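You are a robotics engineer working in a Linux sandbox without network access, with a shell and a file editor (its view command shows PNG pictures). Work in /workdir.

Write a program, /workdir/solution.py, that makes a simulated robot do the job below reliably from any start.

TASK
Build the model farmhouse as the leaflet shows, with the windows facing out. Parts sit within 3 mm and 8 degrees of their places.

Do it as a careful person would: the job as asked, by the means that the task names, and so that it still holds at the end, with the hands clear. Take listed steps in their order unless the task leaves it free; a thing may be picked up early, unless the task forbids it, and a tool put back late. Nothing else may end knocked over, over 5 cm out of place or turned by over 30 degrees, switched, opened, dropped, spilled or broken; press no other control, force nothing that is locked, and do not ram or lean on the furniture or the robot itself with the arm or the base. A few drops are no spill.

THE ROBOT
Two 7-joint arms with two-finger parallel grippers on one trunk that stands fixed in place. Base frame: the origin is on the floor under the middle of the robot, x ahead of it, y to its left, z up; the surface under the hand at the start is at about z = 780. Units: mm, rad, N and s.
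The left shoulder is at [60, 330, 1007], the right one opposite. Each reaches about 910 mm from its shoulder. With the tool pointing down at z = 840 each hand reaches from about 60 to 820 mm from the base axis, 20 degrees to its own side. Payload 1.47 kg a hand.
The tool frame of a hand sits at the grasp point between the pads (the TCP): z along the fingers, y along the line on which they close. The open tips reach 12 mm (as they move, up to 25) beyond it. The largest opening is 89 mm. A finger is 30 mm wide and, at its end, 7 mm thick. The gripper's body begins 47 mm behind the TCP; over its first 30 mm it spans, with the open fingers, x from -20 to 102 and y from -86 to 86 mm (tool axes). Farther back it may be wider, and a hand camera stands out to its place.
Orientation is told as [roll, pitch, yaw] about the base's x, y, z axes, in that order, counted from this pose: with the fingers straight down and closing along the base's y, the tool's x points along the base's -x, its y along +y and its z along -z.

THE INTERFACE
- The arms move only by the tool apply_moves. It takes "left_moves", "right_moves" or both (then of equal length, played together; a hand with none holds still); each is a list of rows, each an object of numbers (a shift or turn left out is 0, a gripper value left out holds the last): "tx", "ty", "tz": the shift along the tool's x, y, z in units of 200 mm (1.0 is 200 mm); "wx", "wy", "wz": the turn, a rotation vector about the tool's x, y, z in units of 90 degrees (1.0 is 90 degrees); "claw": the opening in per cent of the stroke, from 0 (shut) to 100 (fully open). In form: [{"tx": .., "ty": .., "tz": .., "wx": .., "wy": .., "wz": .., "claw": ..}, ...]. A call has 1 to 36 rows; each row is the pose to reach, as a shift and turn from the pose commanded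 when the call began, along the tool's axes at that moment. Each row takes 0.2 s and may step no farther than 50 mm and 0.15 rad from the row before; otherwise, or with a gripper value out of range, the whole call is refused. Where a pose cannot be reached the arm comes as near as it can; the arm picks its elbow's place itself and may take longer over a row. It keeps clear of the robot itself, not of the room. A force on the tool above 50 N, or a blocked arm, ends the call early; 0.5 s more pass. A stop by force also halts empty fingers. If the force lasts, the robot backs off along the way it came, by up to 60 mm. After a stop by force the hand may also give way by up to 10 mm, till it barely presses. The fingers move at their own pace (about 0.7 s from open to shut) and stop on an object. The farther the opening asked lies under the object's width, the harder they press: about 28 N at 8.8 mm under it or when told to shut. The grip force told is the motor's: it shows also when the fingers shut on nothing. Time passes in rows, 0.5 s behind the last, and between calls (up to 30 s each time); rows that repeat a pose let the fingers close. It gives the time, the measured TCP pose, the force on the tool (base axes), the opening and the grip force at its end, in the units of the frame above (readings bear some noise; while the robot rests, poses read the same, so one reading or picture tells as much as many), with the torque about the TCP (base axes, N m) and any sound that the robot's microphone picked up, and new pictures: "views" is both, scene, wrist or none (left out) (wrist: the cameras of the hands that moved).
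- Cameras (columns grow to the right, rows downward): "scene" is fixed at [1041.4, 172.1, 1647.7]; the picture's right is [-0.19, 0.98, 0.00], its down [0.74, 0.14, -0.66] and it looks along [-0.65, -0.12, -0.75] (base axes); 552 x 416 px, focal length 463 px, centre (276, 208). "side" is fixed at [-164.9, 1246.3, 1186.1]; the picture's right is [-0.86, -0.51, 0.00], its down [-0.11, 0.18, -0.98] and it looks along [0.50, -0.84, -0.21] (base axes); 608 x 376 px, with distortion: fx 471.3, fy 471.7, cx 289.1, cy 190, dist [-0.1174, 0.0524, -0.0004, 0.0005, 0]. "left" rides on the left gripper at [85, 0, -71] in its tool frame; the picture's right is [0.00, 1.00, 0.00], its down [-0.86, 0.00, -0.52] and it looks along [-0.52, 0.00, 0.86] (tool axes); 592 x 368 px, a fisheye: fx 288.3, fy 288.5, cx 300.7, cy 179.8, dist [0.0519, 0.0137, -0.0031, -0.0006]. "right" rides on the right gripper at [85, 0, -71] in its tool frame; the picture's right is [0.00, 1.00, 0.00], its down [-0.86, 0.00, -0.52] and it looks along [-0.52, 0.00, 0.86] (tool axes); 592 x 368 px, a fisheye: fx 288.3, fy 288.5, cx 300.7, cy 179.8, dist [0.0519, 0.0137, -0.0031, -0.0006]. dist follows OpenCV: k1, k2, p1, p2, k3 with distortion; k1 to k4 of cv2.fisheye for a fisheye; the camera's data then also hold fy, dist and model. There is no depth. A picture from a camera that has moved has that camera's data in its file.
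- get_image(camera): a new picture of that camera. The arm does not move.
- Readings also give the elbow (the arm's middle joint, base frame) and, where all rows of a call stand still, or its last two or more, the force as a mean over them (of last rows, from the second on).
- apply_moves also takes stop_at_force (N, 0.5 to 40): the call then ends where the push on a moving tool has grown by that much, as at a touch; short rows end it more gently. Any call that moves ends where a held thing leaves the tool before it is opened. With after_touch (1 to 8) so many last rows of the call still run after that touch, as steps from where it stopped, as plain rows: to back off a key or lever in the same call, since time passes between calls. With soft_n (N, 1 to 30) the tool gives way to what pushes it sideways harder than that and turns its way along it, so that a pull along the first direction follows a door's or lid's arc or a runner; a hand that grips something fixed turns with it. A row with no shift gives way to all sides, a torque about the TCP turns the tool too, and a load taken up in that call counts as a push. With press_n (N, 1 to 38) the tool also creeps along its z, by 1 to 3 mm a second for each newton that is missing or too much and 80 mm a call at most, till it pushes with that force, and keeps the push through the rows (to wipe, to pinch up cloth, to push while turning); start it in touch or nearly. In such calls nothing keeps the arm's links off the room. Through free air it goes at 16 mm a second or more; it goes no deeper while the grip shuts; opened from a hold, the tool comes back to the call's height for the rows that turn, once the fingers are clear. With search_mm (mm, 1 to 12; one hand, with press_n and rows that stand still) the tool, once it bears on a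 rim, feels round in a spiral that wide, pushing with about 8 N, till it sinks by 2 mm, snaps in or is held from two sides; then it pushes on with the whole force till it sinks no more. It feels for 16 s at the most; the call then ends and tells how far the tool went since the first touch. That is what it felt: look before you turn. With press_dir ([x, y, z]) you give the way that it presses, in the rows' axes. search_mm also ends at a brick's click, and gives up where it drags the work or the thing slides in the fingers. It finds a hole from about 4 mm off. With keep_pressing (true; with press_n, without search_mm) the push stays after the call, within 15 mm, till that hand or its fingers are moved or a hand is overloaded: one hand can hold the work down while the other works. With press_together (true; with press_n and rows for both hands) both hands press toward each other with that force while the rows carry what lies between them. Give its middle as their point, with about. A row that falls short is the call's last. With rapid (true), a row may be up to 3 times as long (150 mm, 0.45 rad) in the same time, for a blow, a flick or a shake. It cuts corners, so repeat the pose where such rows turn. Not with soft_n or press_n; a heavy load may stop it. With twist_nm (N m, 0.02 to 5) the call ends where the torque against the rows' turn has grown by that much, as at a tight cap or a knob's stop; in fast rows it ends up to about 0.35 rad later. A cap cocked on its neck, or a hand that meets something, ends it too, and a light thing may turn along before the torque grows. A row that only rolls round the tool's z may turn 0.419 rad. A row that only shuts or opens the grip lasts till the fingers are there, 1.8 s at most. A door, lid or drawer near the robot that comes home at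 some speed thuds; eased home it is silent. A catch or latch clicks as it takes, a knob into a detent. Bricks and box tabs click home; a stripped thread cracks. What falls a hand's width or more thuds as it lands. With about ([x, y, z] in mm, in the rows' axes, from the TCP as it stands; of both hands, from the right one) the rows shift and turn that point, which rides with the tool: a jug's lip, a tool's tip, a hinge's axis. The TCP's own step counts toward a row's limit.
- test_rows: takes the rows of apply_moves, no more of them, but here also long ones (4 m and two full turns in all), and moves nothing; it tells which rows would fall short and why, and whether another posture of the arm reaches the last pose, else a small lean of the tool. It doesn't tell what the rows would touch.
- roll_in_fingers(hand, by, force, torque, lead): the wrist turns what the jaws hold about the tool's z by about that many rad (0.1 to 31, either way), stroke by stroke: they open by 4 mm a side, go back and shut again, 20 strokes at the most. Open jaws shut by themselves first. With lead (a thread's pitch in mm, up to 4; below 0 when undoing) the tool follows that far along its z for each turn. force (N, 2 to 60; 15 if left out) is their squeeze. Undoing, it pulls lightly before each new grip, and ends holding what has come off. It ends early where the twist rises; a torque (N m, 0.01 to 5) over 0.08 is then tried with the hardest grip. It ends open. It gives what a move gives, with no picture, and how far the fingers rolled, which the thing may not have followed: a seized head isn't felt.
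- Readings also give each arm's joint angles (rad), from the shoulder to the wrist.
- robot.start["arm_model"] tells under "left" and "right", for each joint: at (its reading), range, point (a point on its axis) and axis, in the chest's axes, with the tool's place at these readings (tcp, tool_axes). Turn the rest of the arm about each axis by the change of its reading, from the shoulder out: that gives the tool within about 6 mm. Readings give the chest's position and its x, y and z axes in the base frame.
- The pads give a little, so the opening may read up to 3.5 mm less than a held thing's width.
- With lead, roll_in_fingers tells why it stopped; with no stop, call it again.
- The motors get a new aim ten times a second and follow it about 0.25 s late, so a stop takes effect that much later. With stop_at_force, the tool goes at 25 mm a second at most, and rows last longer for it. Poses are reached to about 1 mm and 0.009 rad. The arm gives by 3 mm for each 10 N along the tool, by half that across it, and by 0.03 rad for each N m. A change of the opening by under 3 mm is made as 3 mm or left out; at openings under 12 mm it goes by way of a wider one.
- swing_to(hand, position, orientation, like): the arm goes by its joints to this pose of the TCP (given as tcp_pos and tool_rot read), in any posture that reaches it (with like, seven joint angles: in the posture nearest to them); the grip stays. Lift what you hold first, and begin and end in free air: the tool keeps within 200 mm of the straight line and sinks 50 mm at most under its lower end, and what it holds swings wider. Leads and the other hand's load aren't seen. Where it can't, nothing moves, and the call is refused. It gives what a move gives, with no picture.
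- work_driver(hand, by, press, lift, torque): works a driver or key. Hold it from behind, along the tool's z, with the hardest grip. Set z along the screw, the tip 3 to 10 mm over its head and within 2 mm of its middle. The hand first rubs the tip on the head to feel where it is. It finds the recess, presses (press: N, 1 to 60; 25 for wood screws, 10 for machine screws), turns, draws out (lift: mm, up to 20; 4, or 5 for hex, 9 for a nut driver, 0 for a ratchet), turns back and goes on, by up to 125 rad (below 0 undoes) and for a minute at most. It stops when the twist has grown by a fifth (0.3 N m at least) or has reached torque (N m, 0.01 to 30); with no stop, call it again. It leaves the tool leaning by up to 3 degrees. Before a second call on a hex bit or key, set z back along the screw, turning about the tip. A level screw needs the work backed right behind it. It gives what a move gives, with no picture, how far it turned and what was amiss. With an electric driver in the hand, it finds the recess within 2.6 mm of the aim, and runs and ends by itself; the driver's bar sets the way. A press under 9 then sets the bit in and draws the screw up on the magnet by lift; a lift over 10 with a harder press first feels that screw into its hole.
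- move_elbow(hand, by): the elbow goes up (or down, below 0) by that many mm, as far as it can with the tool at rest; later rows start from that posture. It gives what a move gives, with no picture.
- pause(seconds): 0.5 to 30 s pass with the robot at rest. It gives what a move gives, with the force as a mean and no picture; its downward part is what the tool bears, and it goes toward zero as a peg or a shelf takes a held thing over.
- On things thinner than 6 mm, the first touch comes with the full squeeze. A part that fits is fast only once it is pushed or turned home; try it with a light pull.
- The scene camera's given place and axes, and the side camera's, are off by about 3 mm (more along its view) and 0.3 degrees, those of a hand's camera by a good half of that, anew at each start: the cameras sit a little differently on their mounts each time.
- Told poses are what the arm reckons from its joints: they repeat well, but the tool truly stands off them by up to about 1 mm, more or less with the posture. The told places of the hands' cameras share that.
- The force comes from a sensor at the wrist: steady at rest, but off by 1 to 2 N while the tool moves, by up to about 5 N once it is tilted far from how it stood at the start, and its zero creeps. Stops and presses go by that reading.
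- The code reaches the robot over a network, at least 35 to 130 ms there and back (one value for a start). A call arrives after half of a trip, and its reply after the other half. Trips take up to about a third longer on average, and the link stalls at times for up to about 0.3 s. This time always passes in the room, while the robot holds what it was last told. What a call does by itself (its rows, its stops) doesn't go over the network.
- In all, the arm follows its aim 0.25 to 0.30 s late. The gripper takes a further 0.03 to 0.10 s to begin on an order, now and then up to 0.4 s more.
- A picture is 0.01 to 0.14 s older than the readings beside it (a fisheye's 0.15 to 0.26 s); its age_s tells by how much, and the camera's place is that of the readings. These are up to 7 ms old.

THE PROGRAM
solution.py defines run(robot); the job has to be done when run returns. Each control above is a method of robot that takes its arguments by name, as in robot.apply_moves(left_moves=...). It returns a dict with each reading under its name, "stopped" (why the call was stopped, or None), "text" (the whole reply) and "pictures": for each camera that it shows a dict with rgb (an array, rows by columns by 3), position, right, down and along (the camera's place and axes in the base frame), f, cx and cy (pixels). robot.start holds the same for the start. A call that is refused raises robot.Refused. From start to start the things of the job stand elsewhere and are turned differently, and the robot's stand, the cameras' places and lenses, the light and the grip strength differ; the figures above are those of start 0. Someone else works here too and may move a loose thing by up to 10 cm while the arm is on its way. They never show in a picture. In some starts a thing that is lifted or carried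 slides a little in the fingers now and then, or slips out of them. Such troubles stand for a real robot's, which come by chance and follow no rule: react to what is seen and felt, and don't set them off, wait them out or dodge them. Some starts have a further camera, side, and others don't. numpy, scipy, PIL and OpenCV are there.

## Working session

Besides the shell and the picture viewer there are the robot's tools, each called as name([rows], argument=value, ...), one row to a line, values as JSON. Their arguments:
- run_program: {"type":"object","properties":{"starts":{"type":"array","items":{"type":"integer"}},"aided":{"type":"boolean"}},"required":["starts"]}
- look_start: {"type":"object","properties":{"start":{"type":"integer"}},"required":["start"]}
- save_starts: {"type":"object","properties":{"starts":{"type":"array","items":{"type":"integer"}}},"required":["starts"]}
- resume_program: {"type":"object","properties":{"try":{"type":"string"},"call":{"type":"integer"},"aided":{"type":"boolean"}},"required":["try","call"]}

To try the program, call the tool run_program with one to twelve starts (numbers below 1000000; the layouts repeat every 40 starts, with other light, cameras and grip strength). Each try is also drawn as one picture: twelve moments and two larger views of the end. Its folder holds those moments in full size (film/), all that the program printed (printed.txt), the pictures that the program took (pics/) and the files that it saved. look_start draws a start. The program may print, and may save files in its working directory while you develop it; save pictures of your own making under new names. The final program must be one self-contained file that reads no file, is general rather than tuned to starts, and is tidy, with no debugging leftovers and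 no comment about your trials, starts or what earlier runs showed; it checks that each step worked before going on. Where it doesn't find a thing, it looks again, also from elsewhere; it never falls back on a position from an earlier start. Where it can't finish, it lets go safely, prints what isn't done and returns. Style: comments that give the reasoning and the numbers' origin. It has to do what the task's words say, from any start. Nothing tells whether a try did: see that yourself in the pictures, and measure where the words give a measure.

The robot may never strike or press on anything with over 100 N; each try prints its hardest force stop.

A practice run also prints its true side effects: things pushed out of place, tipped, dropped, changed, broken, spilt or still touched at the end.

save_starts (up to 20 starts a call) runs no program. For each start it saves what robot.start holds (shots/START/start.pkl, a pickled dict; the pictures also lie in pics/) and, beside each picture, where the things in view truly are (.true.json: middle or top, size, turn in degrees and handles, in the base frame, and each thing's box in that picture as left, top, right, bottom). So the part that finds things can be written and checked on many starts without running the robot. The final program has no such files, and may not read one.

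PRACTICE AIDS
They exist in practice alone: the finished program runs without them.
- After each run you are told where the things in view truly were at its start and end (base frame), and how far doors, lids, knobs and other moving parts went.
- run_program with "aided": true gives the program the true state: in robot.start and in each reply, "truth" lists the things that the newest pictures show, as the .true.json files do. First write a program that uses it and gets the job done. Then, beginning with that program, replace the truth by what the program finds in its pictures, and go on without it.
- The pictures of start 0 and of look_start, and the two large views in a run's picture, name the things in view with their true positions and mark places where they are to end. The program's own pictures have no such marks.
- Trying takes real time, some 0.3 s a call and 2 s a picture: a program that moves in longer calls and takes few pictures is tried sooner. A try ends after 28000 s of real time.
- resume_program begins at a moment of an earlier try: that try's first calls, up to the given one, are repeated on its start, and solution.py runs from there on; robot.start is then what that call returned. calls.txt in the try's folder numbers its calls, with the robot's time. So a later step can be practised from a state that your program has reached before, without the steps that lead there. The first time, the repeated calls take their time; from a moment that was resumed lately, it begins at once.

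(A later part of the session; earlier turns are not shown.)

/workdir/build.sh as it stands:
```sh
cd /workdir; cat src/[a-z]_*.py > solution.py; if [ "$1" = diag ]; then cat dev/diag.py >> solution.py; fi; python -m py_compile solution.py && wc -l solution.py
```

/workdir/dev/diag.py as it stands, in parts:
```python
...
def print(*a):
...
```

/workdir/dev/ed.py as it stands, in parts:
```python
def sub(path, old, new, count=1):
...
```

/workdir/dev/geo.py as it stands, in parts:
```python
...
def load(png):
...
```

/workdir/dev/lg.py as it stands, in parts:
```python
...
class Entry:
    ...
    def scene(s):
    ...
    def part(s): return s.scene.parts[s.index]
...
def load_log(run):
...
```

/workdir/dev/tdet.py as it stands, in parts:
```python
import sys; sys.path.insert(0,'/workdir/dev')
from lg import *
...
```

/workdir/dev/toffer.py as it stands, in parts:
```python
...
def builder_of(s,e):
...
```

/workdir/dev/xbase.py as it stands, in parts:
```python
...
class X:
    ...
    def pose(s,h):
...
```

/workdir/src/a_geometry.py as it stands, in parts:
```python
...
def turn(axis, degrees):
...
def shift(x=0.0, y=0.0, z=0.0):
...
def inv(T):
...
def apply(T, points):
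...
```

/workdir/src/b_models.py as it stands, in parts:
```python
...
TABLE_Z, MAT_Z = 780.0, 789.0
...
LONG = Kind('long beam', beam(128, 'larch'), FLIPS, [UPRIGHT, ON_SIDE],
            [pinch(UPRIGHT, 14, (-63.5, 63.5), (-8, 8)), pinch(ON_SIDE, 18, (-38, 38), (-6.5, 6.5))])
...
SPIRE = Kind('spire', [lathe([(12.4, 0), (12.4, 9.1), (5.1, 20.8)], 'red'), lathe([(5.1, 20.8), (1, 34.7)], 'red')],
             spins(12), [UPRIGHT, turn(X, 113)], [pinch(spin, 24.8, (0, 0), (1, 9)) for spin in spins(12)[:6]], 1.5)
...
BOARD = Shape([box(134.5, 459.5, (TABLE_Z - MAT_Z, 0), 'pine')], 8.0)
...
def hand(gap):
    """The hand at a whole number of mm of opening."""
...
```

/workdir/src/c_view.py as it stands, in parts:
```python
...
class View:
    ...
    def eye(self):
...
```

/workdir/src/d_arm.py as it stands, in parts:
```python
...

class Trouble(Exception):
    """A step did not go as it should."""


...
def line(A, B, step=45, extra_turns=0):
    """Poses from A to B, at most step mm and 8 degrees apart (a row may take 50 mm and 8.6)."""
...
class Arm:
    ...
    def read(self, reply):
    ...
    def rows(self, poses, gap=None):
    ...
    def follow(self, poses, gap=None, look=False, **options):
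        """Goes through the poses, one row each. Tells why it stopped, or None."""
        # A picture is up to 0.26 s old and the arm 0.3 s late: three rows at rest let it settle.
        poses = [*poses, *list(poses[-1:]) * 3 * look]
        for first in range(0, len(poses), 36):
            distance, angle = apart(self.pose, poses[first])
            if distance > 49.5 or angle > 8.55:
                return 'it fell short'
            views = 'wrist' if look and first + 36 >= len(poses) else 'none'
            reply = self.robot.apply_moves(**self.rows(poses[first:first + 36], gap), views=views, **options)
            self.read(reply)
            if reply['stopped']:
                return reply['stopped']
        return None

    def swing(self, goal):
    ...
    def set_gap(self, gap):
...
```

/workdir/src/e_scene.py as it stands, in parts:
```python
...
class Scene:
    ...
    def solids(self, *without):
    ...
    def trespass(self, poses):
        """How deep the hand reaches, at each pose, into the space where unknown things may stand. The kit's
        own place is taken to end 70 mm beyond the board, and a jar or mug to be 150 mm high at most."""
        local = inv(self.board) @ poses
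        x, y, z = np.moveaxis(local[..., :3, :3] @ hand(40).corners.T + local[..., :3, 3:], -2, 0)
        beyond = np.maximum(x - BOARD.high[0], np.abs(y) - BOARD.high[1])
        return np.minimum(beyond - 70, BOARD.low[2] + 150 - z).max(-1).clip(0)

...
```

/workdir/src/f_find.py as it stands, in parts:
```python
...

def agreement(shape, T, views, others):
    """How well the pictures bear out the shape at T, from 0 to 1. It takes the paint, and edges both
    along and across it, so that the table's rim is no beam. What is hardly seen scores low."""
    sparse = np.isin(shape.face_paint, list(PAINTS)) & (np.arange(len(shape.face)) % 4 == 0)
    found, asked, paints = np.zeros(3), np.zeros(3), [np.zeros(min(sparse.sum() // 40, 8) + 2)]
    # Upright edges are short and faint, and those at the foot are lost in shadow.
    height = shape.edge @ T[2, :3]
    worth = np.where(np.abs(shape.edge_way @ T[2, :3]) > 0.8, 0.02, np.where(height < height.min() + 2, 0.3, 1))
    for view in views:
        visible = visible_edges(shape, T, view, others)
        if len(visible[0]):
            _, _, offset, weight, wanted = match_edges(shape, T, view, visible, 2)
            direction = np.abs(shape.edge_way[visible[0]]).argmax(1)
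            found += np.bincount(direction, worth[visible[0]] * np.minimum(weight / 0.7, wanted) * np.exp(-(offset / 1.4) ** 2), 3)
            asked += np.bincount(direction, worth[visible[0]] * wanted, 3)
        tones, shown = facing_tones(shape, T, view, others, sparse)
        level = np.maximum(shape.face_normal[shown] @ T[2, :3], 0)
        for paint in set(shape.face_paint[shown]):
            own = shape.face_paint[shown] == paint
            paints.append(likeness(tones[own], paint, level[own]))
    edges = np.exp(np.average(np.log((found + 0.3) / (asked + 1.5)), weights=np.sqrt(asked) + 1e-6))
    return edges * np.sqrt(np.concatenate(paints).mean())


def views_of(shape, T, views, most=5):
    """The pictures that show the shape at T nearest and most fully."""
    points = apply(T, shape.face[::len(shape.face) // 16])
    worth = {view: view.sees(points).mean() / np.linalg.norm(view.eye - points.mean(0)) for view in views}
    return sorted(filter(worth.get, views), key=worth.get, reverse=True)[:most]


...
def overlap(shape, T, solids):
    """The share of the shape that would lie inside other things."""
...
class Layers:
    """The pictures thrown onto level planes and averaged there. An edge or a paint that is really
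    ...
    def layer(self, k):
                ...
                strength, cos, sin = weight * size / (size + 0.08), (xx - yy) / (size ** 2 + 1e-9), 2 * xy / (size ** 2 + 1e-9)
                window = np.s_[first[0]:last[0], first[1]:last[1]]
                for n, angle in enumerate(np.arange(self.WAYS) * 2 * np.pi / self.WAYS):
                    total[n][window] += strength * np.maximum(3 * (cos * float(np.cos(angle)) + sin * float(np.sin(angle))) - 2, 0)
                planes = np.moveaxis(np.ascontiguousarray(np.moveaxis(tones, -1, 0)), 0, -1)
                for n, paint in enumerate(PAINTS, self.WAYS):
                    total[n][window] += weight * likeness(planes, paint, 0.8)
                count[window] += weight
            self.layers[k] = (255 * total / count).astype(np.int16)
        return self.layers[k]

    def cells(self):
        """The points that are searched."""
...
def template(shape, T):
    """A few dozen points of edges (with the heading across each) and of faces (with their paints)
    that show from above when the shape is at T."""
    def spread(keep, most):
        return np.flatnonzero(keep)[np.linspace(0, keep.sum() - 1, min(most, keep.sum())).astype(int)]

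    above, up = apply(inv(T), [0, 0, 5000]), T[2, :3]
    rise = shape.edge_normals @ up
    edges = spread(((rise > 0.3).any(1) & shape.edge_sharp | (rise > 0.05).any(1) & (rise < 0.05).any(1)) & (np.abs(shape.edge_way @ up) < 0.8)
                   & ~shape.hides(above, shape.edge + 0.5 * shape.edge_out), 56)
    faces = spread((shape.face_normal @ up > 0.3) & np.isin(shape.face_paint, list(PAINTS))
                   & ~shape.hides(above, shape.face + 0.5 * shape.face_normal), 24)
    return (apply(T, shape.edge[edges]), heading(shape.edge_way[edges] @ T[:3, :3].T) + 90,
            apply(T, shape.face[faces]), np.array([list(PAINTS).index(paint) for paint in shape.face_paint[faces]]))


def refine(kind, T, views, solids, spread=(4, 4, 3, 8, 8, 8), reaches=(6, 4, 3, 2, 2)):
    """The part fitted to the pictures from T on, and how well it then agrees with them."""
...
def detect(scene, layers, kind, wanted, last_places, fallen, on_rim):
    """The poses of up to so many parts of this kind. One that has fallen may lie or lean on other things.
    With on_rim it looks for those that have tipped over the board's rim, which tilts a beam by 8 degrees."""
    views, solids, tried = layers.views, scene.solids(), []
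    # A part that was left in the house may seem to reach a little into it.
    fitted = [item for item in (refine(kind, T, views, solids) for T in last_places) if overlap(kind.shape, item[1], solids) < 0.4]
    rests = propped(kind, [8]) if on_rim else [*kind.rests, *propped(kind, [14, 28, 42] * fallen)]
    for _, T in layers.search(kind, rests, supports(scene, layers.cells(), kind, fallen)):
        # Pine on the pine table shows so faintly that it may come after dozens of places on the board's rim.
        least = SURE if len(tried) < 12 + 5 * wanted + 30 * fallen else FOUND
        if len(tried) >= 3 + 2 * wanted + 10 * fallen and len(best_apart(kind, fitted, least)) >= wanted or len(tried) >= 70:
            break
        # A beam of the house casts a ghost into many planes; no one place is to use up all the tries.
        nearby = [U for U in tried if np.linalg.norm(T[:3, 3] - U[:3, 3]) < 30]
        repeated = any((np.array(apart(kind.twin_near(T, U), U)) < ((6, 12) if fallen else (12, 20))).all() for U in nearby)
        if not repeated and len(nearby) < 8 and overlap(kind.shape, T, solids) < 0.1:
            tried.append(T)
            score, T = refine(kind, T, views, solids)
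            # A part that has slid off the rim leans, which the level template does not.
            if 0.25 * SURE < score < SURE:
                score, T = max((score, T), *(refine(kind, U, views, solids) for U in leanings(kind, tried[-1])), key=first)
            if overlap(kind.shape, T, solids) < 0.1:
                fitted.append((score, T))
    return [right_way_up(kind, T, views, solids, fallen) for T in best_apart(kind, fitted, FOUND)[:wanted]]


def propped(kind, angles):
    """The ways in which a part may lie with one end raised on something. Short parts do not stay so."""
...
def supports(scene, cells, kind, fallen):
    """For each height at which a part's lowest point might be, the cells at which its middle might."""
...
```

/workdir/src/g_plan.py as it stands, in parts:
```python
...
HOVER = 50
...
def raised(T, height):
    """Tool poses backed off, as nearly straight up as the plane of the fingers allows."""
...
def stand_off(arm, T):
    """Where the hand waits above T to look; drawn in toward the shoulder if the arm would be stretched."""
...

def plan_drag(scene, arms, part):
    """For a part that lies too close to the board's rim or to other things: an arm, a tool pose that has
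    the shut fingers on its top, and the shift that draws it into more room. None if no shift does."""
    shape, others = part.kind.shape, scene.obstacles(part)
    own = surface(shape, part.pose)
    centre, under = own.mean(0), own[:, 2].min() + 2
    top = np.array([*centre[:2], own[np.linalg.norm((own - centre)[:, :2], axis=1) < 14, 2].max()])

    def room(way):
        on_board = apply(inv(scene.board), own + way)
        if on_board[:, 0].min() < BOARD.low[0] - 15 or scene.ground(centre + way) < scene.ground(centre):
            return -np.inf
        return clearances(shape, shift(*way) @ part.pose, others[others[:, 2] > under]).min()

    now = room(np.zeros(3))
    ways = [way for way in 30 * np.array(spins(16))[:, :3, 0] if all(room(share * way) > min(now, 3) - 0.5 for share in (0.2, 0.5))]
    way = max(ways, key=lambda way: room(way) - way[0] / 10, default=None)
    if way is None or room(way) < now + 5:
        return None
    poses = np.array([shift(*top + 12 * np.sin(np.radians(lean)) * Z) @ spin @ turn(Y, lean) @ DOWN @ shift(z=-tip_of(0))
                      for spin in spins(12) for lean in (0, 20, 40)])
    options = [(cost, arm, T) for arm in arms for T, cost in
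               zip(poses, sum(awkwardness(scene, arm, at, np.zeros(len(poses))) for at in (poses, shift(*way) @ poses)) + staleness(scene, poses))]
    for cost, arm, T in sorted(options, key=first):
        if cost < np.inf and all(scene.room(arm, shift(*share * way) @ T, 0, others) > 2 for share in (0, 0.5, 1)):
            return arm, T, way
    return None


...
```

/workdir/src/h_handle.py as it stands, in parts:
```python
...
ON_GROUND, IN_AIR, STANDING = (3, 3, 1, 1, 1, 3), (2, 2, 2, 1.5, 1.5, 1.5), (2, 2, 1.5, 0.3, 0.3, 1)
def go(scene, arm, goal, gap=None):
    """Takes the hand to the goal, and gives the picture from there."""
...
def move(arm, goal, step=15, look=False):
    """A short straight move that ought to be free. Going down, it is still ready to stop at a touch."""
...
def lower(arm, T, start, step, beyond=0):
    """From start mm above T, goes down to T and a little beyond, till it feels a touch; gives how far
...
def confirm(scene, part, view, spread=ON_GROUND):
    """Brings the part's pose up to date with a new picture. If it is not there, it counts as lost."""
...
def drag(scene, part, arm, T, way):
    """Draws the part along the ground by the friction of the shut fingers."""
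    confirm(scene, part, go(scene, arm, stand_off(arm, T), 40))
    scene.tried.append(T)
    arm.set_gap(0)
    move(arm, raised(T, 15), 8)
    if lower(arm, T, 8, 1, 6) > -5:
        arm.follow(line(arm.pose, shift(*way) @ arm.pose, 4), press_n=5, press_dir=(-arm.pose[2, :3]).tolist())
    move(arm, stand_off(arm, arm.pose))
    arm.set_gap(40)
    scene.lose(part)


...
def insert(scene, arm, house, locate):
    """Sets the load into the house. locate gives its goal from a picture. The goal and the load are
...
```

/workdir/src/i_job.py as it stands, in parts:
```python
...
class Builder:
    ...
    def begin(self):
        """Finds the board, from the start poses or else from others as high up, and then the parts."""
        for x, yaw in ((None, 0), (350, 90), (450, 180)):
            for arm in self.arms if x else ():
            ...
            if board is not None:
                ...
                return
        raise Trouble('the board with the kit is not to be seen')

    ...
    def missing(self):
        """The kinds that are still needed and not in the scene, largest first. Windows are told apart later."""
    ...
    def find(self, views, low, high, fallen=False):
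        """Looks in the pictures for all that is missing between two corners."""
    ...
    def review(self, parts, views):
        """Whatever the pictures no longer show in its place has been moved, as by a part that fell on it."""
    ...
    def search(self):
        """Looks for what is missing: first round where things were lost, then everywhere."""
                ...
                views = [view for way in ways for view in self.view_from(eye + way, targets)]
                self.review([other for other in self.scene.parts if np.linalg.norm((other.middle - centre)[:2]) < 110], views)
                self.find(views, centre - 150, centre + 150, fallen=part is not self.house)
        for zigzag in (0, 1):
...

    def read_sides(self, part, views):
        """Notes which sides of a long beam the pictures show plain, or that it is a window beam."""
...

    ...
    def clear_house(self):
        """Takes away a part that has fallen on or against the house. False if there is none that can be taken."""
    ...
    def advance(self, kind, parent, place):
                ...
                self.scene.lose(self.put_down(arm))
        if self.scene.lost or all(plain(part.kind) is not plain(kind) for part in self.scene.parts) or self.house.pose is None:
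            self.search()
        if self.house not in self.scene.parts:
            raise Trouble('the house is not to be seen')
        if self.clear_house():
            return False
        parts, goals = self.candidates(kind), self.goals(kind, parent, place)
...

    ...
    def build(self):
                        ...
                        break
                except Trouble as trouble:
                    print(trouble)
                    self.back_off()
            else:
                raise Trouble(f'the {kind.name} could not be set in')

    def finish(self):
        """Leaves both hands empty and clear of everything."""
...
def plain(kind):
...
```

View /tmp/a.png

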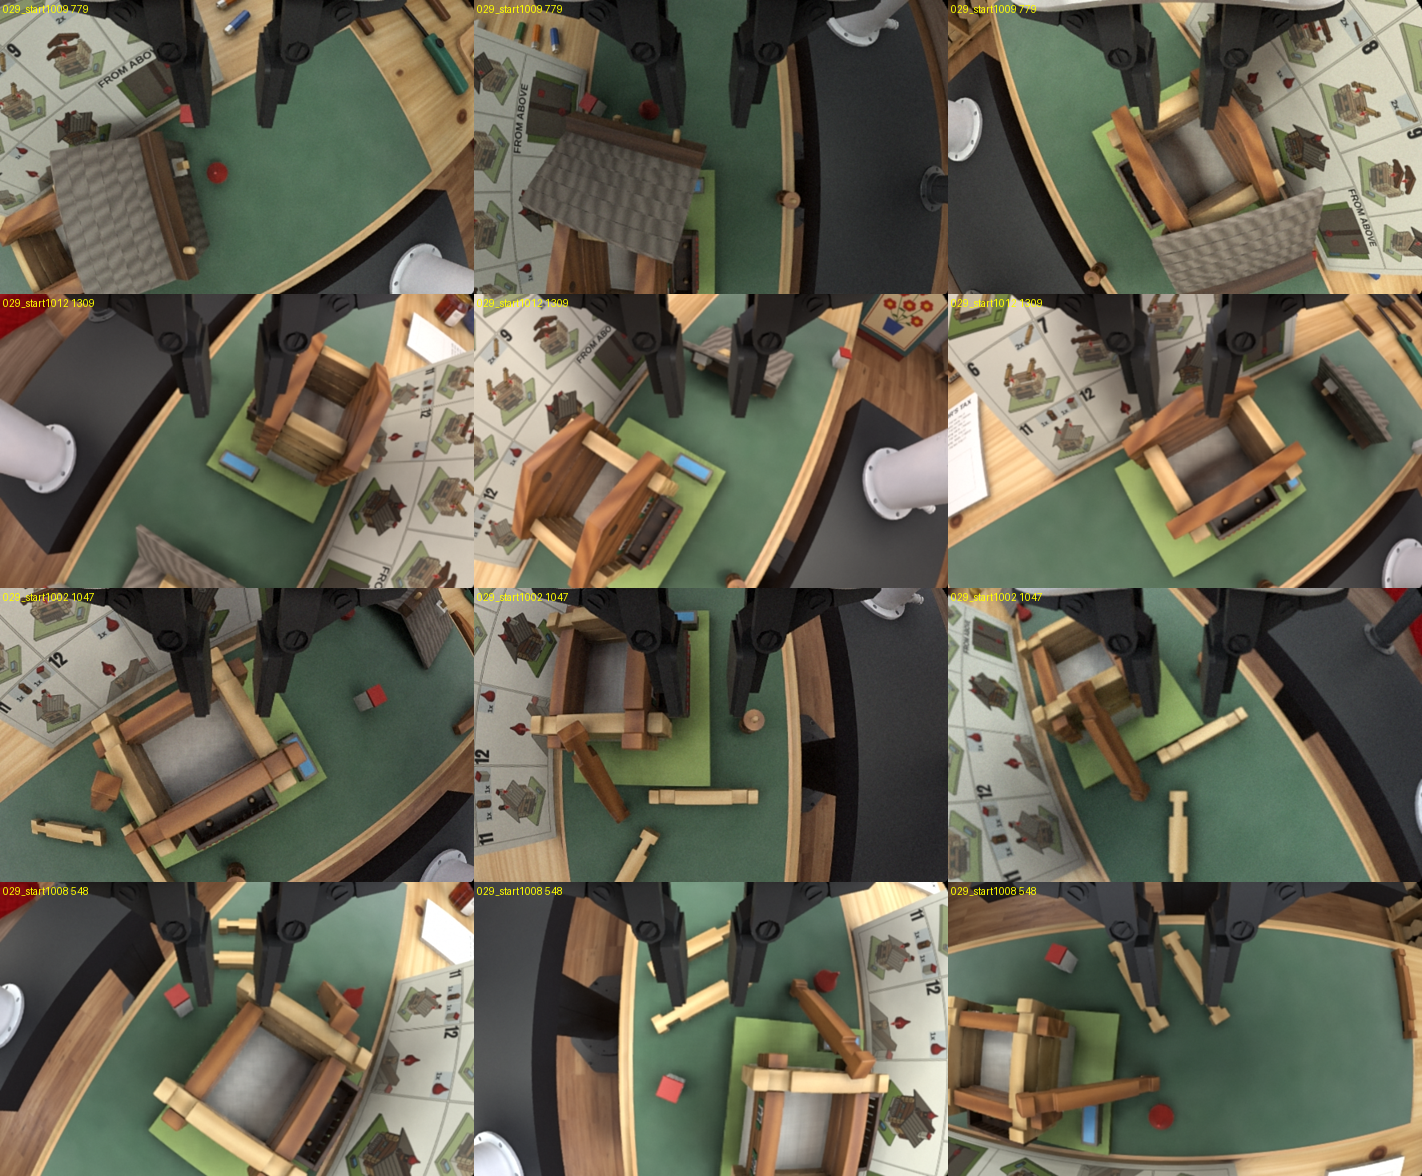

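```bash
cd /workdir && cp -r src /tmp/src_029 && cat dev/ed.py && cat > /tmp/e.py <<'E'
import sys; sys.path.insert(0,'/workdir/dev')
from ed import sub
sub('src/f_find.py', "propped(kind, [14, 28, 42] * fallen)", "propped(kind, [14, 28, 42, 55] * fallen)")
sub('src/f_find.py', "np.where(np.abs(shape.edge_way @ T[2, :3]) > 0.8, 0.02,", "np.where(np.abs(shape.edge_way @ T[2, :3]) > 0.92, 0.02,")
sub('src/f_find.py', "(np.abs(shape.edge_way @ up) < 0.8)", "(np.abs(shape.edge_way @ up) < 0.92)")
E
python /tmp/e.py; bash build.sh diag; time python dev/tdet.py 029_start1002:1047 029_start1008:548 029_start1009:779
```

```text
def sub(path, old, new, count=1):
    path='/workdir/'+path
    s=open(path).read(); assert s.count(old)>=1, (path, old[:70]); open(path,'w').write(s.replace(old,new,count))
2134 solution.py
029_start1002 1047 long beam cpu 16 | was ['] DETECT long beam cpu 6']
029_start1008 548 long beam 0.52 [520. -98. 843.] [ 0.75 -0.08  0.65] cpu 19 | was [' DETECT long beam cpu 6']
029_start1009 779 roof 0.54 [405. -65. 873.] [-0.82 -0.    0.57] cpu 20 | was [' DETECT roof cpu 5']
real	0m46.319s
user	0m55.537s
sys	0m0.389s
```

```bash
cd /workdir && cat > /tmp/t.py <<'E'
import sys; sys.path.insert(0,'/workdir/dev')
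from lg import *
E=[e for e in load_log('029_start1002') if e.what=='find' and e.call==1047]
views=[e.view for e in E]; sc=E[0].scene; name,last,_=E[0].lost[0]; kind=LONG; c=apply(last,kind.shape.middle); print(c)
lay=Layers(views,c-150,c+150,[(p.kind.shape,p.pose) for p in sc.parts if p.kind.name in('house','base')])
R=lay.search(kind,[*kind.rests,*propped(kind,[14,28,42,55,66])],supports(sc,lay.cells(),kind,True))
print(len(R)); n=0
for k,(s,T) in enumerate(R):
    if np.linalg.norm(T[:3,3]-[470,-7,845])<25:
        sc2,U=refine(kind,T,views,sc.solids()); print(k,'%.3f'%s,T[:3,3].round(),T[2,:3].round(2),'ov %.2f'%overlap(kind.shape,T,sc.solids()),'->','%.2f'%sc2,U[:3,3].round(),U[2,:3].round(2)); n+=1
        if n>10: break
E
python /tmp/t.py
```

```text
[475.6280097  -27.98858945 930.54425035]
534
```

```bash
cd /workdir && cat >> /tmp/t.py <<'E'
# brute-force multi-start near the truth
rng=np.random.default_rng(0); out=[]
for yaw in range(0,360,20):
  for roll in (0,45,90):
    T=shift(470,-7,845)@turn(Z,yaw)@turn(Y,-55)@turn(X,roll)
    if overlap(kind.shape,T,sc.solids())>0.1: continue
    out.append(refine(kind,T,views,sc.solids()))
out.sort(key=lambda x:-x[0])
for s,U in out[:5]: print('%.2f'%s,U[:3,3].round(),U[:3,0].round(2),U[2,:3].round(2))
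print([ (round(v.eye[0]),round(v.eye[1]),round(v.eye[2])) for v in views], sc.parts[0].kind.name,[p.pose[:3,3].round() for p in sc.parts if p.kind.name=='house'])
E
python /tmp/t.py
```

```text
[475.6280097  -27.98858945 930.54425035]
534
0.18 [470.  -6. 846.] [-0.07 -0.61  0.79] [0.79 0.44 0.43]
0.12 [470.  -7. 844.] [ 0.06 -0.56  0.83] [0.83 0.41 0.39]
0.11 [470.  -7. 845.] [-0.08 -0.59  0.81] [ 0.81 -0.07  0.59]
0.10 [470.  -7. 845.] [-0.08 -0.58  0.81] [0.81 0.58 0.02]
0.08 [470.  -7. 845.] [ 0.09 -0.57  0.81] [0.81 0.02 0.58]
[(446, -123, 1029), (549, -89, 1032), (381, -30, 1031), (552, 32, 1037), (446, 68, 1036)] house [array([ 465., -100.,  789.])]
```

```bash
cd /workdir && cat dev/tsurv.py dev/lib.py | head -70; ls runs | grep -E '^02[6-9]'
```

```text
import sys; sys.path.insert(0,'/workdir/dev')
from lg import *
# tsurv.py run:call ... -- the first survey of a logged run, from an empty scene
for a in sys.argv[1:]:
    run,call=a.split(':'); L=load_log(run); E=[e for e in L if e.what=='find' and e.call==int(call)]; views=[e.view for e in E]; B=E[0].board; t=time.process_time()
    class R: start=pickle.load(open('/workdir/shots/1/start.pkl','rb'))
    b=Builder(R); b.scene=Scene(B); b.find(views,B[:3,3]-[170,580,0],B[:3,3]+[250,580,0])
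    sc=sorted((round(float(refine(p.kind,p.pose,views,b.scene.solids(p))[0]),2),p.kind.name,p.middle.round().tolist(),round(float(p.kind.rest_angle(p.pose)))) for p in b.scene.parts)
    print(a,'missing',[k.name for k in b.missing()],[s for k,s in enumerate(sc) if k<1 or s[3]>0],'%.0fs'%(time.process_time()-t))
import sys,glob,pickle,time
sys.path[:0]=['/workdir/src','/workdir/dev']
for _f in sorted(glob.glob('/workdir/src/[a-z]_*.py')): exec(compile(open(_f).read(),_f,'exec'))
KIT = [BASE, ROOF, GABLE, GABLE, *[LONG] * 6, *[SHORT] * 6, BALCONY, TROUGH, CHIMNEY, TURRET, SPIRE]
from PIL import Image, ImageDraw
from vv import sheet
def overlay(view,items,others=(),box=None,sc=3,centre=None,half=(80,60),match=False,gain=1.0,rot=True):
    if box is None:
        if centre is None: centre=apply(items[0][1],items[0][0].middle)
        c=view.project(np.array(centre,float)); box=(int(c[0]-half[0]),int(c[1]-half[1]),int(c[0]-half[0])+2*half[0],int(c[1]-half[1])+2*half[1])
    im=Image.fromarray(np.clip(view.rgb*float(gain),0,255).astype(np.uint8)).crop(box); im=im.resize((int(im.width*sc),int(im.height*sc)),Image.BICUBIC); d=ImageDraw.Draw(im)
    for k,(sh,T) in enumerate(items):
        vis=visible_edges(sh,T,view,[o for j,o in enumerate(items) if j!=k]+list(others))
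        if len(vis[0])==0: continue
        px=(view.project(apply(T,sh.edge[vis[0]]))+.5-box[:2])*sc
        for (u,v),o in zip(px,vis[1]):
            col=(0,255,255) if o else (255,0,255)
            d.rectangle([u-.5,v-.5,u+.5,v+.5],fill=col) if sc>=2 else d.point([u,v],fill=col)
    return im.rotate(180) if rot else im
026_start10
026_start11
027_start19
027_start22
027_start23
027_start25
027_start26
027_start27
027_start28
027_start29
028_start1004
028_start1015
028_start1016
028_start1028
028_start13
028_start24
028_start6
029_start1002
029_start1004
029_start1008
029_start1009
029_start1012
029_start1017
029_start1021
029_start1028
```

```bash
cd /workdir && cat > /tmp/t2.py <<'E'
import sys; sys.path.insert(0,'/workdir/dev')
import lib
from lg import *
import re,inspect
src=open('/workdir/src/f_find.py').read()
body=src[src.index('def agreement'):src.index('def views_of')]
fs={}
for lim in (0.7,0.8,0.92):
    d=dict(vars(lib)); exec(body.replace('> 0.92','> %g'%lim),d); fs[lim]=d['agreement']
for run in ['026_start10','026_start11','027_start19','027_start22','027_start23','027_start25','027_start26','027_start27','027_start28','027_start29','028_start13','028_start24','028_start6']:
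    out=[]
    for e in load_log(run):
        if e.what in('confirm','seat','load') and e.name=='spire':
            T=e.part.pose if e.what!='seat' else e.goal
            oth=e.scene.solids(e.part) if e.what!='load' else []
            _,T=refine(SPIRE,T,[e.view],oth,ON_GROUND if e.what=='confirm' else (2,2,2,2,2,2))
            out.append(e.what[0]+':'+'/'.join('%.2f'%f(SPIRE.shape,T,[e.view],oth) for f in fs.values()))
    print(run,*out)
E
python /tmp/t2.py
```

```text
026_start10 c:0.61/0.61/0.61 l:0.38/0.38/0.44 l:0.35/0.35/0.41 s:0.58/0.58/0.64
026_start11 c:0.59/0.59/0.59 l:0.43/0.43/0.51 l:0.35/0.35/0.44 s:0.56/0.56/0.63
027_start19 c:0.62/0.62/0.64 l:0.46/0.46/0.52 l:0.46/0.46/0.52 s:0.56/0.56/0.62
027_start22 c:0.57/0.57/0.64 l:0.40/0.40/0.49 l:0.42/0.42/0.51 s:0.56/0.56/0.60
027_start23 c:0.60/0.60/0.68 l:0.50/0.50/0.56 l:0.49/0.49/0.55 s:0.53/0.53/0.60
027_start25 c:0.67/0.67/0.70 l:0.37/0.37/0.46 l:0.45/0.45/0.52 s:0.54/0.54/0.62
027_start26 c:0.51/0.51/0.51 l:0.39/0.39/0.46 l:0.36/0.36/0.43 s:0.57/0.57/0.63
027_start27 c:0.63/0.63/0.63 l:0.39/0.39/0.46 l:0.40/0.40/0.47 s:0.58/0.58/0.64
027_start28 c:0.68/0.68/0.72 l:0.48/0.48/0.55 l:0.42/0.42/0.49 s:0.58/0.58/0.66
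027_start29 c:0.44/0.44/0.44 l:0.40/0.40/0.42 l:0.41/0.41/0.46 s:0.54/0.54/0.56
028_start13 c:0.61/0.61/0.67 l:0.52/0.52/0.60 l:0.48/0.48/0.57 s:0.58/0.58/0.63
028_start24 c:0.56/0.56/0.58 l:0.40/0.40/0.46 l:0.36/0.36/0.41 s:0.55/0.55/0.61
028_start6 c:0.51/0.51/0.46 l:0.37/0.37/0.42 l:0.40/0.40/0.46 s:0.55/0.55/0.61
```

```bash
cd /workdir && cat > /tmp/e.py <<'E'
import sys; sys.path.insert(0,'/workdir/dev')
from ed import sub
# drag: come in along the fingers, and check that way too
sub('src/g_plan.py', """        if cost < np.inf and all(scene.room(arm, shift(*share * way) @ T, 0, others) > 2 for share in (0, 0.5, 1)):
            return arm, T, way
""", """        passed = [*(shift(*share * way) @ T for share in (0, 0.5, 1)), *(drawn_back(T, back) for back in (0, 12, 25))]
        if cost < np.inf and all(scene.room(arm, U, 0, others) > 2 for U in passed) and scene.room(arm, drawn_back(T), 40, others) > 8:
            return arm, T, way
""")
sub('src/g_plan.py', '''def plan_drag(scene, arms, part):''', '''def drawn_back(T, back=HOVER):
    """A little above T and back along the fingers, which is the way in under something that overhangs."""
    return raised(T, 8) @ shift(z=-back)


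def plan_drag(scene, arms, part):''')
sub('src/h_handle.py', """    confirm(scene, part, go(scene, arm, stand_off(arm, T), 40))
    scene.tried.append(T)
    arm.set_gap(0)
    move(arm, raised(T, 15), 8)
    if lower(arm, T, 8, 1, 6) > -5:
        arm.follow(line(arm.pose, shift(*way) @ arm.pose, 4), press_n=5, press_dir=(-arm.pose[2, :3]).tolist())
    move(arm, stand_off(arm, arm.pose))
""", """    confirm(scene, part, go(scene, arm, drawn_back(T), 40))
    scene.tried.append(T)
    arm.set_gap(0)
    move(arm, drawn_back(T, 0), 8)
    if lower(arm, T, 8, 1, 6) > -5:
        arm.follow(line(arm.pose, shift(*way) @ arm.pose, 4), press_n=5, press_dir=(-arm.pose[2, :3]).tolist())
    move(arm, drawn_back(arm.pose, 0))
    move(arm, arm.pose @ shift(z=-HOVER))
""")
# exceptions
sub('src/d_arm.py', '''class Trouble(Exception):
    """A step did not go as it should."""
''', '''class Failure(Exception):
    """The job cannot be finished."""


class Trouble(Failure):
    """Something did not go as it should, but may be tried again."""
''')
sub('src/d_arm.py', """            reply = self.robot.apply_moves(**self.rows(poses[first:first + 36], gap), views=views, **options)
            self.read(reply)
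""", """            try:
                reply = self.robot.apply_moves(**self.rows(poses[first:first + 36], gap), views=views, **options)
            except self.robot.Refused as refusal:
                return f'the move was refused: {refusal}'
            self.read(reply)
""")
sub('src/i_job.py', "raise Trouble('the board with the kit is not to be seen')", "raise Failure('the board with the kit is not to be seen')")
sub('src/i_job.py', """                self.review([other for other in self.scene.parts if np.linalg.norm((other.middle - centre)[:2]) < 110], views)
""", """                # A fallen roof can hide most of the house, so that is not reviewed.
                self.review([other for other in self.scene.parts
                             if other is not self.house and np.linalg.norm((other.middle - centre)[:2]) < 110], views)
""")
sub('src/i_job.py', """        if self.scene.lost or all(plain(part.kind) is not plain(kind) for part in self.scene.parts) or self.house.pose is None:
            self.search()
        if self.house not in self.scene.parts:
            raise Trouble('the house is not to be seen')
        if self.clear_house():
""", """        self.locate(kind)
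        if self.clear_house():
""")
sub('src/i_job.py', '''    def read_sides(self, part, views):''', '''    def locate(self, kind):
        """Searches till the house and a part of this kind are known, and looks for whatever is lost."""
        def unknown():
            known = [plain(part.kind) for part in self.scene.parts]
            return [needed.name for needed in (self.house.kind, kind) if plain(needed) not in known]

        for _ in range(3):
            if self.scene.lost or unknown():
                self.search()
        if unknown():
            raise Failure(f'no {unknown()[0]} is to be seen')

    def read_sides(self, part, views):''')
sub('src/i_job.py', "raise Trouble(f'the {kind.name} could not be set in')", "raise Failure(f'the {kind.name} could not be set in')")
sub('src/i_job.py', """    except Trouble as trouble:
        print(f'Not done: {trouble}. Still to be set in: {", ".join(kind.name for kind in builder.wanted)}.')
    builder.finish()
""", """    except Failure as failure:
        print(f'Not done: {failure}. Still to be set in: {", ".join(kind.name for kind in builder.wanted)}.')
    finally:
        builder.finish()
""")
E
python /tmp/e.py; bash build.sh diag; cat > /tmp/t3.py <<'E'
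import sys; sys.path.insert(0,'/workdir/dev')
from toffer import *
L=load_log('029_start1021'); e=[e for e in L if e.call==502][0]; b=builder_of(1,e); part=e.part
print(part.kind.name,part.middle,b.house.pose[:3,3])
p=plan_drag(b.scene,b.arms,part)
print(p and (p[0].name,p[1].round(2),p[2]))
E
python /tmp/t3.py; grep -l DRAG runs/0*/diag.txt
```

```text
2160 solution.py
short beam [544.14475746 -27.74421485 807.51324892] [566.4719753  -99.78805031 790.05006255]
('right', array([[ 3.8000e-01, -8.7000e-01,  3.2000e-01,  5.3623e+02],
       [-6.6000e-01, -5.0000e-01, -5.6000e-01, -1.4340e+01],
       [ 6.4000e-01,  0.0000e+00, -7.7000e-01,  8.4054e+02],
       [ 0.0000e+00,  0.0000e+00,  0.0000e+00,  1.0000e+00]]), array([-11.48050297,  27.71638598,   0.        ]))
runs/020_start6/diag.txt
runs/022_start16/diag.txt
runs/028_start1004/diag.txt
runs/029_start1004/diag.txt
runs/029_start1021/diag.txt
```

run_program(starts=[40,41,42,43,44,45,47,48,49,52,54,55])

```text
start 40: the simulator could not run this start; take another

start 41: the simulator could not run this start; take another

start 42: the simulator could not run this start; take another

start 43: the program did not end by itself; ended at 47 s after 29 calls; force stops 0; side effects: none; picture: runs/030_start43/film.png
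truly, at the start (base frame, mm): farmhouse base middle [701.0, -100.0, 817.0], turned -90.0 degrees; model balcony middle [568.0, -219.0, 800.0], turned -156.0 degrees; model water trough middle [788.0, -331.0, 798.0], turned -178.0 degrees; long beam middle [612.0, 335.0, 798.0], turned 0.0 degrees; long beam middle [612.0, 294.0, 798.0], turned 0.0 degrees; short beam middle [612.0, 171.0, 798.0], turned 0.0 degrees; short beam middle [588.0, -54.0, 798.0], turned -109.0 degrees; window beam middle [721.0, 285.0, 798.0], turned -90.0 degrees; window beam middle [721.0, 120.0, 798.0], turned -90.0 degrees; short beam middle [616.0, 58.0, 798.0], turned 47.0 degrees; short beam middle [540.0, -5.0, 798.0], turned -89.0 degrees; long beam middle [612.0, 253.0, 798.0], turned 0.0 degrees; long beam middle [612.0, 212.0, 798.0], turned 0.0 degrees; short beam middle [783.0, 336.0, 798.0], turned -80.0 degrees; short beam middle [770.0, 120.0, 798.0], turned -90.0 degrees; model gable middle [565.0, -475.0, 809.0], turned -90.0 degrees
truly, at the end (base frame, mm): farmhouse base middle [701.0, -100.0, 817.0], turned -90.0 degrees; model balcony middle [568.0, -219.0, 800.0], turned -156.0 degrees; model water trough middle [788.0, -331.0, 798.0], turned -178.0 degrees; long beam middle [612.0, 335.0, 798.0], turned 0.0 degrees; long beam middle [612.0, 294.0, 798.0], turned 0.0 degrees; short beam middle [612.0, 171.0, 798.0], turned 0.0 degrees; short beam middle [588.0, -54.0, 798.0], turned -109.0 degrees; window beam middle [721.0, 285.0, 798.0], turned -90.0 degrees; window beam middle [721.0, 120.0, 798.0], turned -90.0 degrees; short beam middle [616.0, 58.0, 798.0], turned 47.0 degrees; short beam middle [540.0, -5.0, 798.0], turned -89.0 degrees; long beam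 middle [612.0, 253.0, 798.0], turned 0.0 degrees; long beam middle [612.0, 212.0, 798.0], turned 0.0 degrees; short beam middle [783.0, 336.0, 798.0], turned -80.0 degrees; short beam middle [770.0, 120.0, 798.0], turned -90.0 degrees; model gable middle [565.0, -475.0, 809.0], turned -90.0 degrees

start 44: the simulator could not run this start; take another

start 45: the simulator could not run this start; take another

start 47: the simulator could not run this start; take another

start 48: the simulator could not run this start; take another

start 49: the program did not end by itself; ended at 47 s after 29 calls; force stops 0; side effects: none; picture: runs/030_start49/film.png
truly, at the start (base frame, mm): farmhouse base middle [401.0, 50.0, 817.0], turned -90.0 degrees; model balcony middle [449.0, -77.0, 800.0], turned -171.0 degrees; model water trough middle [454.0, 182.0, 798.0], turned 95.0 degrees; long beam middle [312.0, 485.0, 798.0], turned 0.0 degrees; long beam middle [312.0, 444.0, 798.0], turned 0.0 degrees; short beam middle [481.0, 357.0, 798.0], turned -178.0 degrees; short beam middle [286.0, 287.0, 798.0], turned 176.0 degrees; window beam middle [405.0, 480.0, 798.0], turned 96.0 degrees; window beam middle [421.0, 270.0, 798.0], turned -90.0 degrees; short beam middle [312.0, 239.0, 798.0], turned 0.0 degrees; short beam middle [312.0, 198.0, 798.0], turned 0.0 degrees; long beam middle [312.0, 403.0, 798.0], turned 0.0 degrees; long beam middle [312.0, 362.0, 798.0], turned 0.0 degrees; short beam middle [514.0, 510.0, 797.0], turned -168.0 degrees; short beam middle [515.0, 271.0, 796.0], turned 10.0 degrees; model gable middle [265.0, -325.0, 809.0], turned -90.0 degrees
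truly, at the end (base frame, mm): farmhouse base middle [401.0, 50.0, 817.0], turned -90.0 degrees; model balcony middle [449.0, -77.0, 800.0], turned -171.0 degrees; model water trough middle [454.0, 182.0, 798.0], turned 95.0 degrees; long beam middle [312.0, 485.0, 798.0], turned 0.0 degrees; long beam middle [312.0, 444.0, 798.0], turned 0.0 degrees; short beam middle [481.0, 357.0, 798.0], turned -178.0 degrees; short beam middle [286.0, 287.0, 798.0], turned 176.0 degrees; window beam middle [405.0, 480.0, 798.0], turned 96.0 degrees; window beam middle [421.0, 270.0, 798.0], turned -90.0 degrees; short beam middle [312.0, 239.0, 798.0], turned 0.0 degrees; short beam middle [312.0, 198.0, 798.0], turned 0.0 degrees; long beam middle [312.0, 403.0, 798.0], turned 0.0 degrees; long beam middle [312.0, 362.0, 798.0], turned 0.0 degrees; short beam middle [514.0, 510.0, 797.0], turned -168.0 degrees; short beam middle [515.0, 271.0, 796.0], turned 10.0 degrees; model gable middle [265.0, -325.0, 809.0], turned -90.0 degrees

start 52: the simulator could not run this start; take another

start 54: the simulator could not run this start; take another

start 55: the simulator could not run this start; take another
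```

```bash
cd /workdir; ls runs | grep ^030; for s in 43 49; do echo == $s; ls runs/030_start$s; cat runs/030_start$s/printed.txt | tail -5; cat runs/030_start$s/diag.txt | tail -5 | cut -c1-200; tail -3 runs/030_start$s/calls.txt | cut -c1-200; done; free -m; df -h /workdir /tmp; du -sh runs; nproc; ps aux --sort=-rss | head -8 | cut -c1-200
```

```text
030_start40
030_start41
030_start42
030_start43
030_start44
030_start45
030_start47
030_start48
030_start49
030_start52
030_start54
030_start55
== 43
calls.txt
diag.txt
film
film.png
pics
printed.txt
solution.py
[   4|  3]   swing left -36 -> -16 0.4 0.1 0.2 / 0.0 0.1 0.1
27 45.0 s apply_moves
28 45.1 s test_rows
29 47.3 s apply_moves
== 49
calls.txt
diag.txt
film
film.png
pics
printed.txt
solution.py
27 42.4 s apply_moves
28 42.5 s test_rows
29 46.9 s apply_moves
               total        used        free      shared  buff/cache   available
Mem:            3984         301        3756          13         100        3682
Swap:              0           0           0
Filesystem      Size  Used Avail Use% Mounted on
/dev/vda        252G  9.1G   73G  12% /
/dev/vda        252G  9.1G   73G  12% /
7.6G	runs
2
USER       PID %CPU %MEM    VSZ   RSS TTY      STAT START   TIME COMMAND
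root         1  0.3  0.3  67432 14572 ?        S<Ll Jan01   3:51 /process_api --firecracker-init --addr 0.0.0.0:2024 --max-ws-buffer-size 32768 --block-local-connections --log-vsock-port 5002 --contro
agent    31159  0.0  0.1   7112  4228 ?        R    06:05   0:00 ps aux --sort=-rss
agent      449  0.0  0.0   6176  3392 ?        Ss   Jan01   0:00 bash /dev/fd/3
agent    31133  0.0  0.0   6176  3384 ?        S    06:05   0:00 bash /dev/fd/3
agent    31161  0.0  0.0   7696  3380 ?        S    06:05   0:00 cut -c1-200
agent    31160  0.0  0.0   7696  3228 ?        S    06:05   0:00 head -8
```

```bash
cd /workdir && for s in 40 41 44 55; do echo == $s; ls -la runs/030_start$s | tail -n +2; tail -3 runs/030_start$s/calls.txt 2>/dev/null; tail -2 runs/030_start$s/diag.txt 2>/dev/null | cut -c1-200; done; dmesg 2>/dev/null | tail -5; cat > /tmp/m.py <<'E'
import sys,resource; sys.path.insert(0,'/workdir/dev')
from lg import *
print('after import',resource.getrusage(0).ru_maxrss/1024)
L=load_log('027_start25'); call=[e.call for e in L if e.what=='find'][0]; E=[e for e in L if e.what=='find' and e.call==call]; views=[e.view for e in E]; B=E[0].board; del L
print('views',resource.getrusage(0).ru_maxrss/1024)
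class R: start=pickle.load(open('/workdir/shots/1/start.pkl','rb'))
b=Builder(R); b.scene=Scene(B); t=time.process_time(); b.find(views,B[:3,3]-[170,580,0],B[:3,3]+[250,580,0])
print('find',resource.getrusage(0).ru_maxrss/1024,time.process_time()-t,b.missing())
E
python /tmp/m.py
```

```text
== 40
drwxr-xr-x   4 agent agent   4096 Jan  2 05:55 .
drwxr-xr-x 112 agent agent   4096 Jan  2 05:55 ..
drwxr-xr-x   2 agent agent   4096 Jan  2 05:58 .link
-rw-r--r--   1 agent agent      0 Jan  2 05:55 diag.txt
drwxr-xr-x   2 agent agent   4096 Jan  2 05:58 pics
-rw-r--r--   1 agent agent      0 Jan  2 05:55 printed.txt
-rw-r--r--   1 agent agent 119674 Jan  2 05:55 solution.py
== 41
drwxr-xr-x   4 agent agent   4096 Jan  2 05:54 .
drwxr-xr-x 112 agent agent   4096 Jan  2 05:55 ..
drwxr-xr-x   2 agent agent   4096 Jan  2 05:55 .link
-rw-r--r--   1 agent agent      0 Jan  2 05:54 diag.txt
drwxr-xr-x   2 agent agent   4096 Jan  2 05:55 pics
-rw-r--r--   1 agent agent      0 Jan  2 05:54 printed.txt
-rw-r--r--   1 agent agent 119674 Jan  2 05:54 solution.py
== 44
drwxr-xr-x   4 agent agent   4096 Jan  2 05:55 .
drwxr-xr-x 112 agent agent   4096 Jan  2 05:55 ..
drwxr-xr-x   2 agent agent   4096 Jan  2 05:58 .link
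-rw-r--r--   1 agent agent    124 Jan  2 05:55 diag.txt
drwxr-xr-x   2 agent agent   4096 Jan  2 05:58 pics
-rw-r--r--   1 agent agent      0 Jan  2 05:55 printed.txt
-rw-r--r--   1 agent agent 119674 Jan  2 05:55 solution.py
[  31| 15]   swing right 63 -> -9 0.3 -0.2 0.0 / -0.1 0.1 0.1
[  43| 20]   swing right -69 -> -16 0.3 0.6 0.1 / 0.1 0.2 0.2
== 55
drwxr-xr-x   4 agent agent   4096 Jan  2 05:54 .
drwxr-xr-x 112 agent agent   4096 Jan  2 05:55 ..
drwxr-xr-x   2 agent agent   4096 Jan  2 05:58 .link
-rw-r--r--   1 agent agent      0 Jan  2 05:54 diag.txt
drwxr-xr-x   2 agent agent   4096 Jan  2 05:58 pics
-rw-r--r--   1 agent agent      0 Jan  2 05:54 printed.txt
-rw-r--r--   1 agent agent 119674 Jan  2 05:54 solution.py
after import 95.953125
views 222.55859375
find 444.72265625 22.174149404 []
```

```bash
cd /workdir && cat > /tmp/e.py <<'E'
import sys; sys.path.insert(0,'/workdir/dev')
from ed import sub
sub('src/f_find.py', "(255 * total / count).astype(np.int16)", "(255 * total / count).astype(np.uint8)")
E
python /tmp/e.py; python /tmp/m.py
```

```text
start rss 11 peak 11
numpy rss 28 peak 28
cv2 rss 43 peak 43
scipy.spatial rss 77 peak 77
ndimage rss 78 peak 78
import rss 92 peak 96
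views rss 195 peak 195
builder rss 213 peak 216
find rss 276 peak 384
22.174651774 []
freed rss 276 peak 384
plans rss 279 peak 384
turret rss 279 peak 517
```

```bash
cd /workdir && cat > /tmp/e.py <<'E'
import sys; sys.path.insert(0,'/workdir/dev')
from ed import sub
sub('src/e_scene.py', """        local = inv(self.board) @ poses
        x, y, z = np.moveaxis(local[..., :3, :3] @ hand(40).corners.T + local[..., :3, 3:], -2, 0)
        beyond = np.maximum(x - BOARD.high[0], np.abs(y) - BOARD.high[1])
""", """        local = np.float32(inv(self.board) @ poses)
        x, y, z = (local[..., k, :3] @ np.float32(hand(40).corners.T) + local[..., k, 3:] for k in range(3))
        beyond = np.maximum(x - float(BOARD.high[0]), np.abs(y) - float(BOARD.high[1]))
""")
sub('src/e_scene.py', "np.minimum(beyond - 70, BOARD.low[2] + 150 - z)", "np.minimum(beyond - 70, TABLE_Z - MAT_Z + 150 - z)")
E
python /tmp/e.py; python /tmp/m.py | tail -4; bash build.sh diag; rm -rf runs/030_*; for r in runs/0[01]* runs/02[0-5]*; do rm -rf $r/pics; done; du -sh runs
```

```text
21.481907284 []
freed rss 276 peak 384
plans rss 279 peak 384
turret rss 280 peak 384
2160 solution.py
5.8G	runs
```

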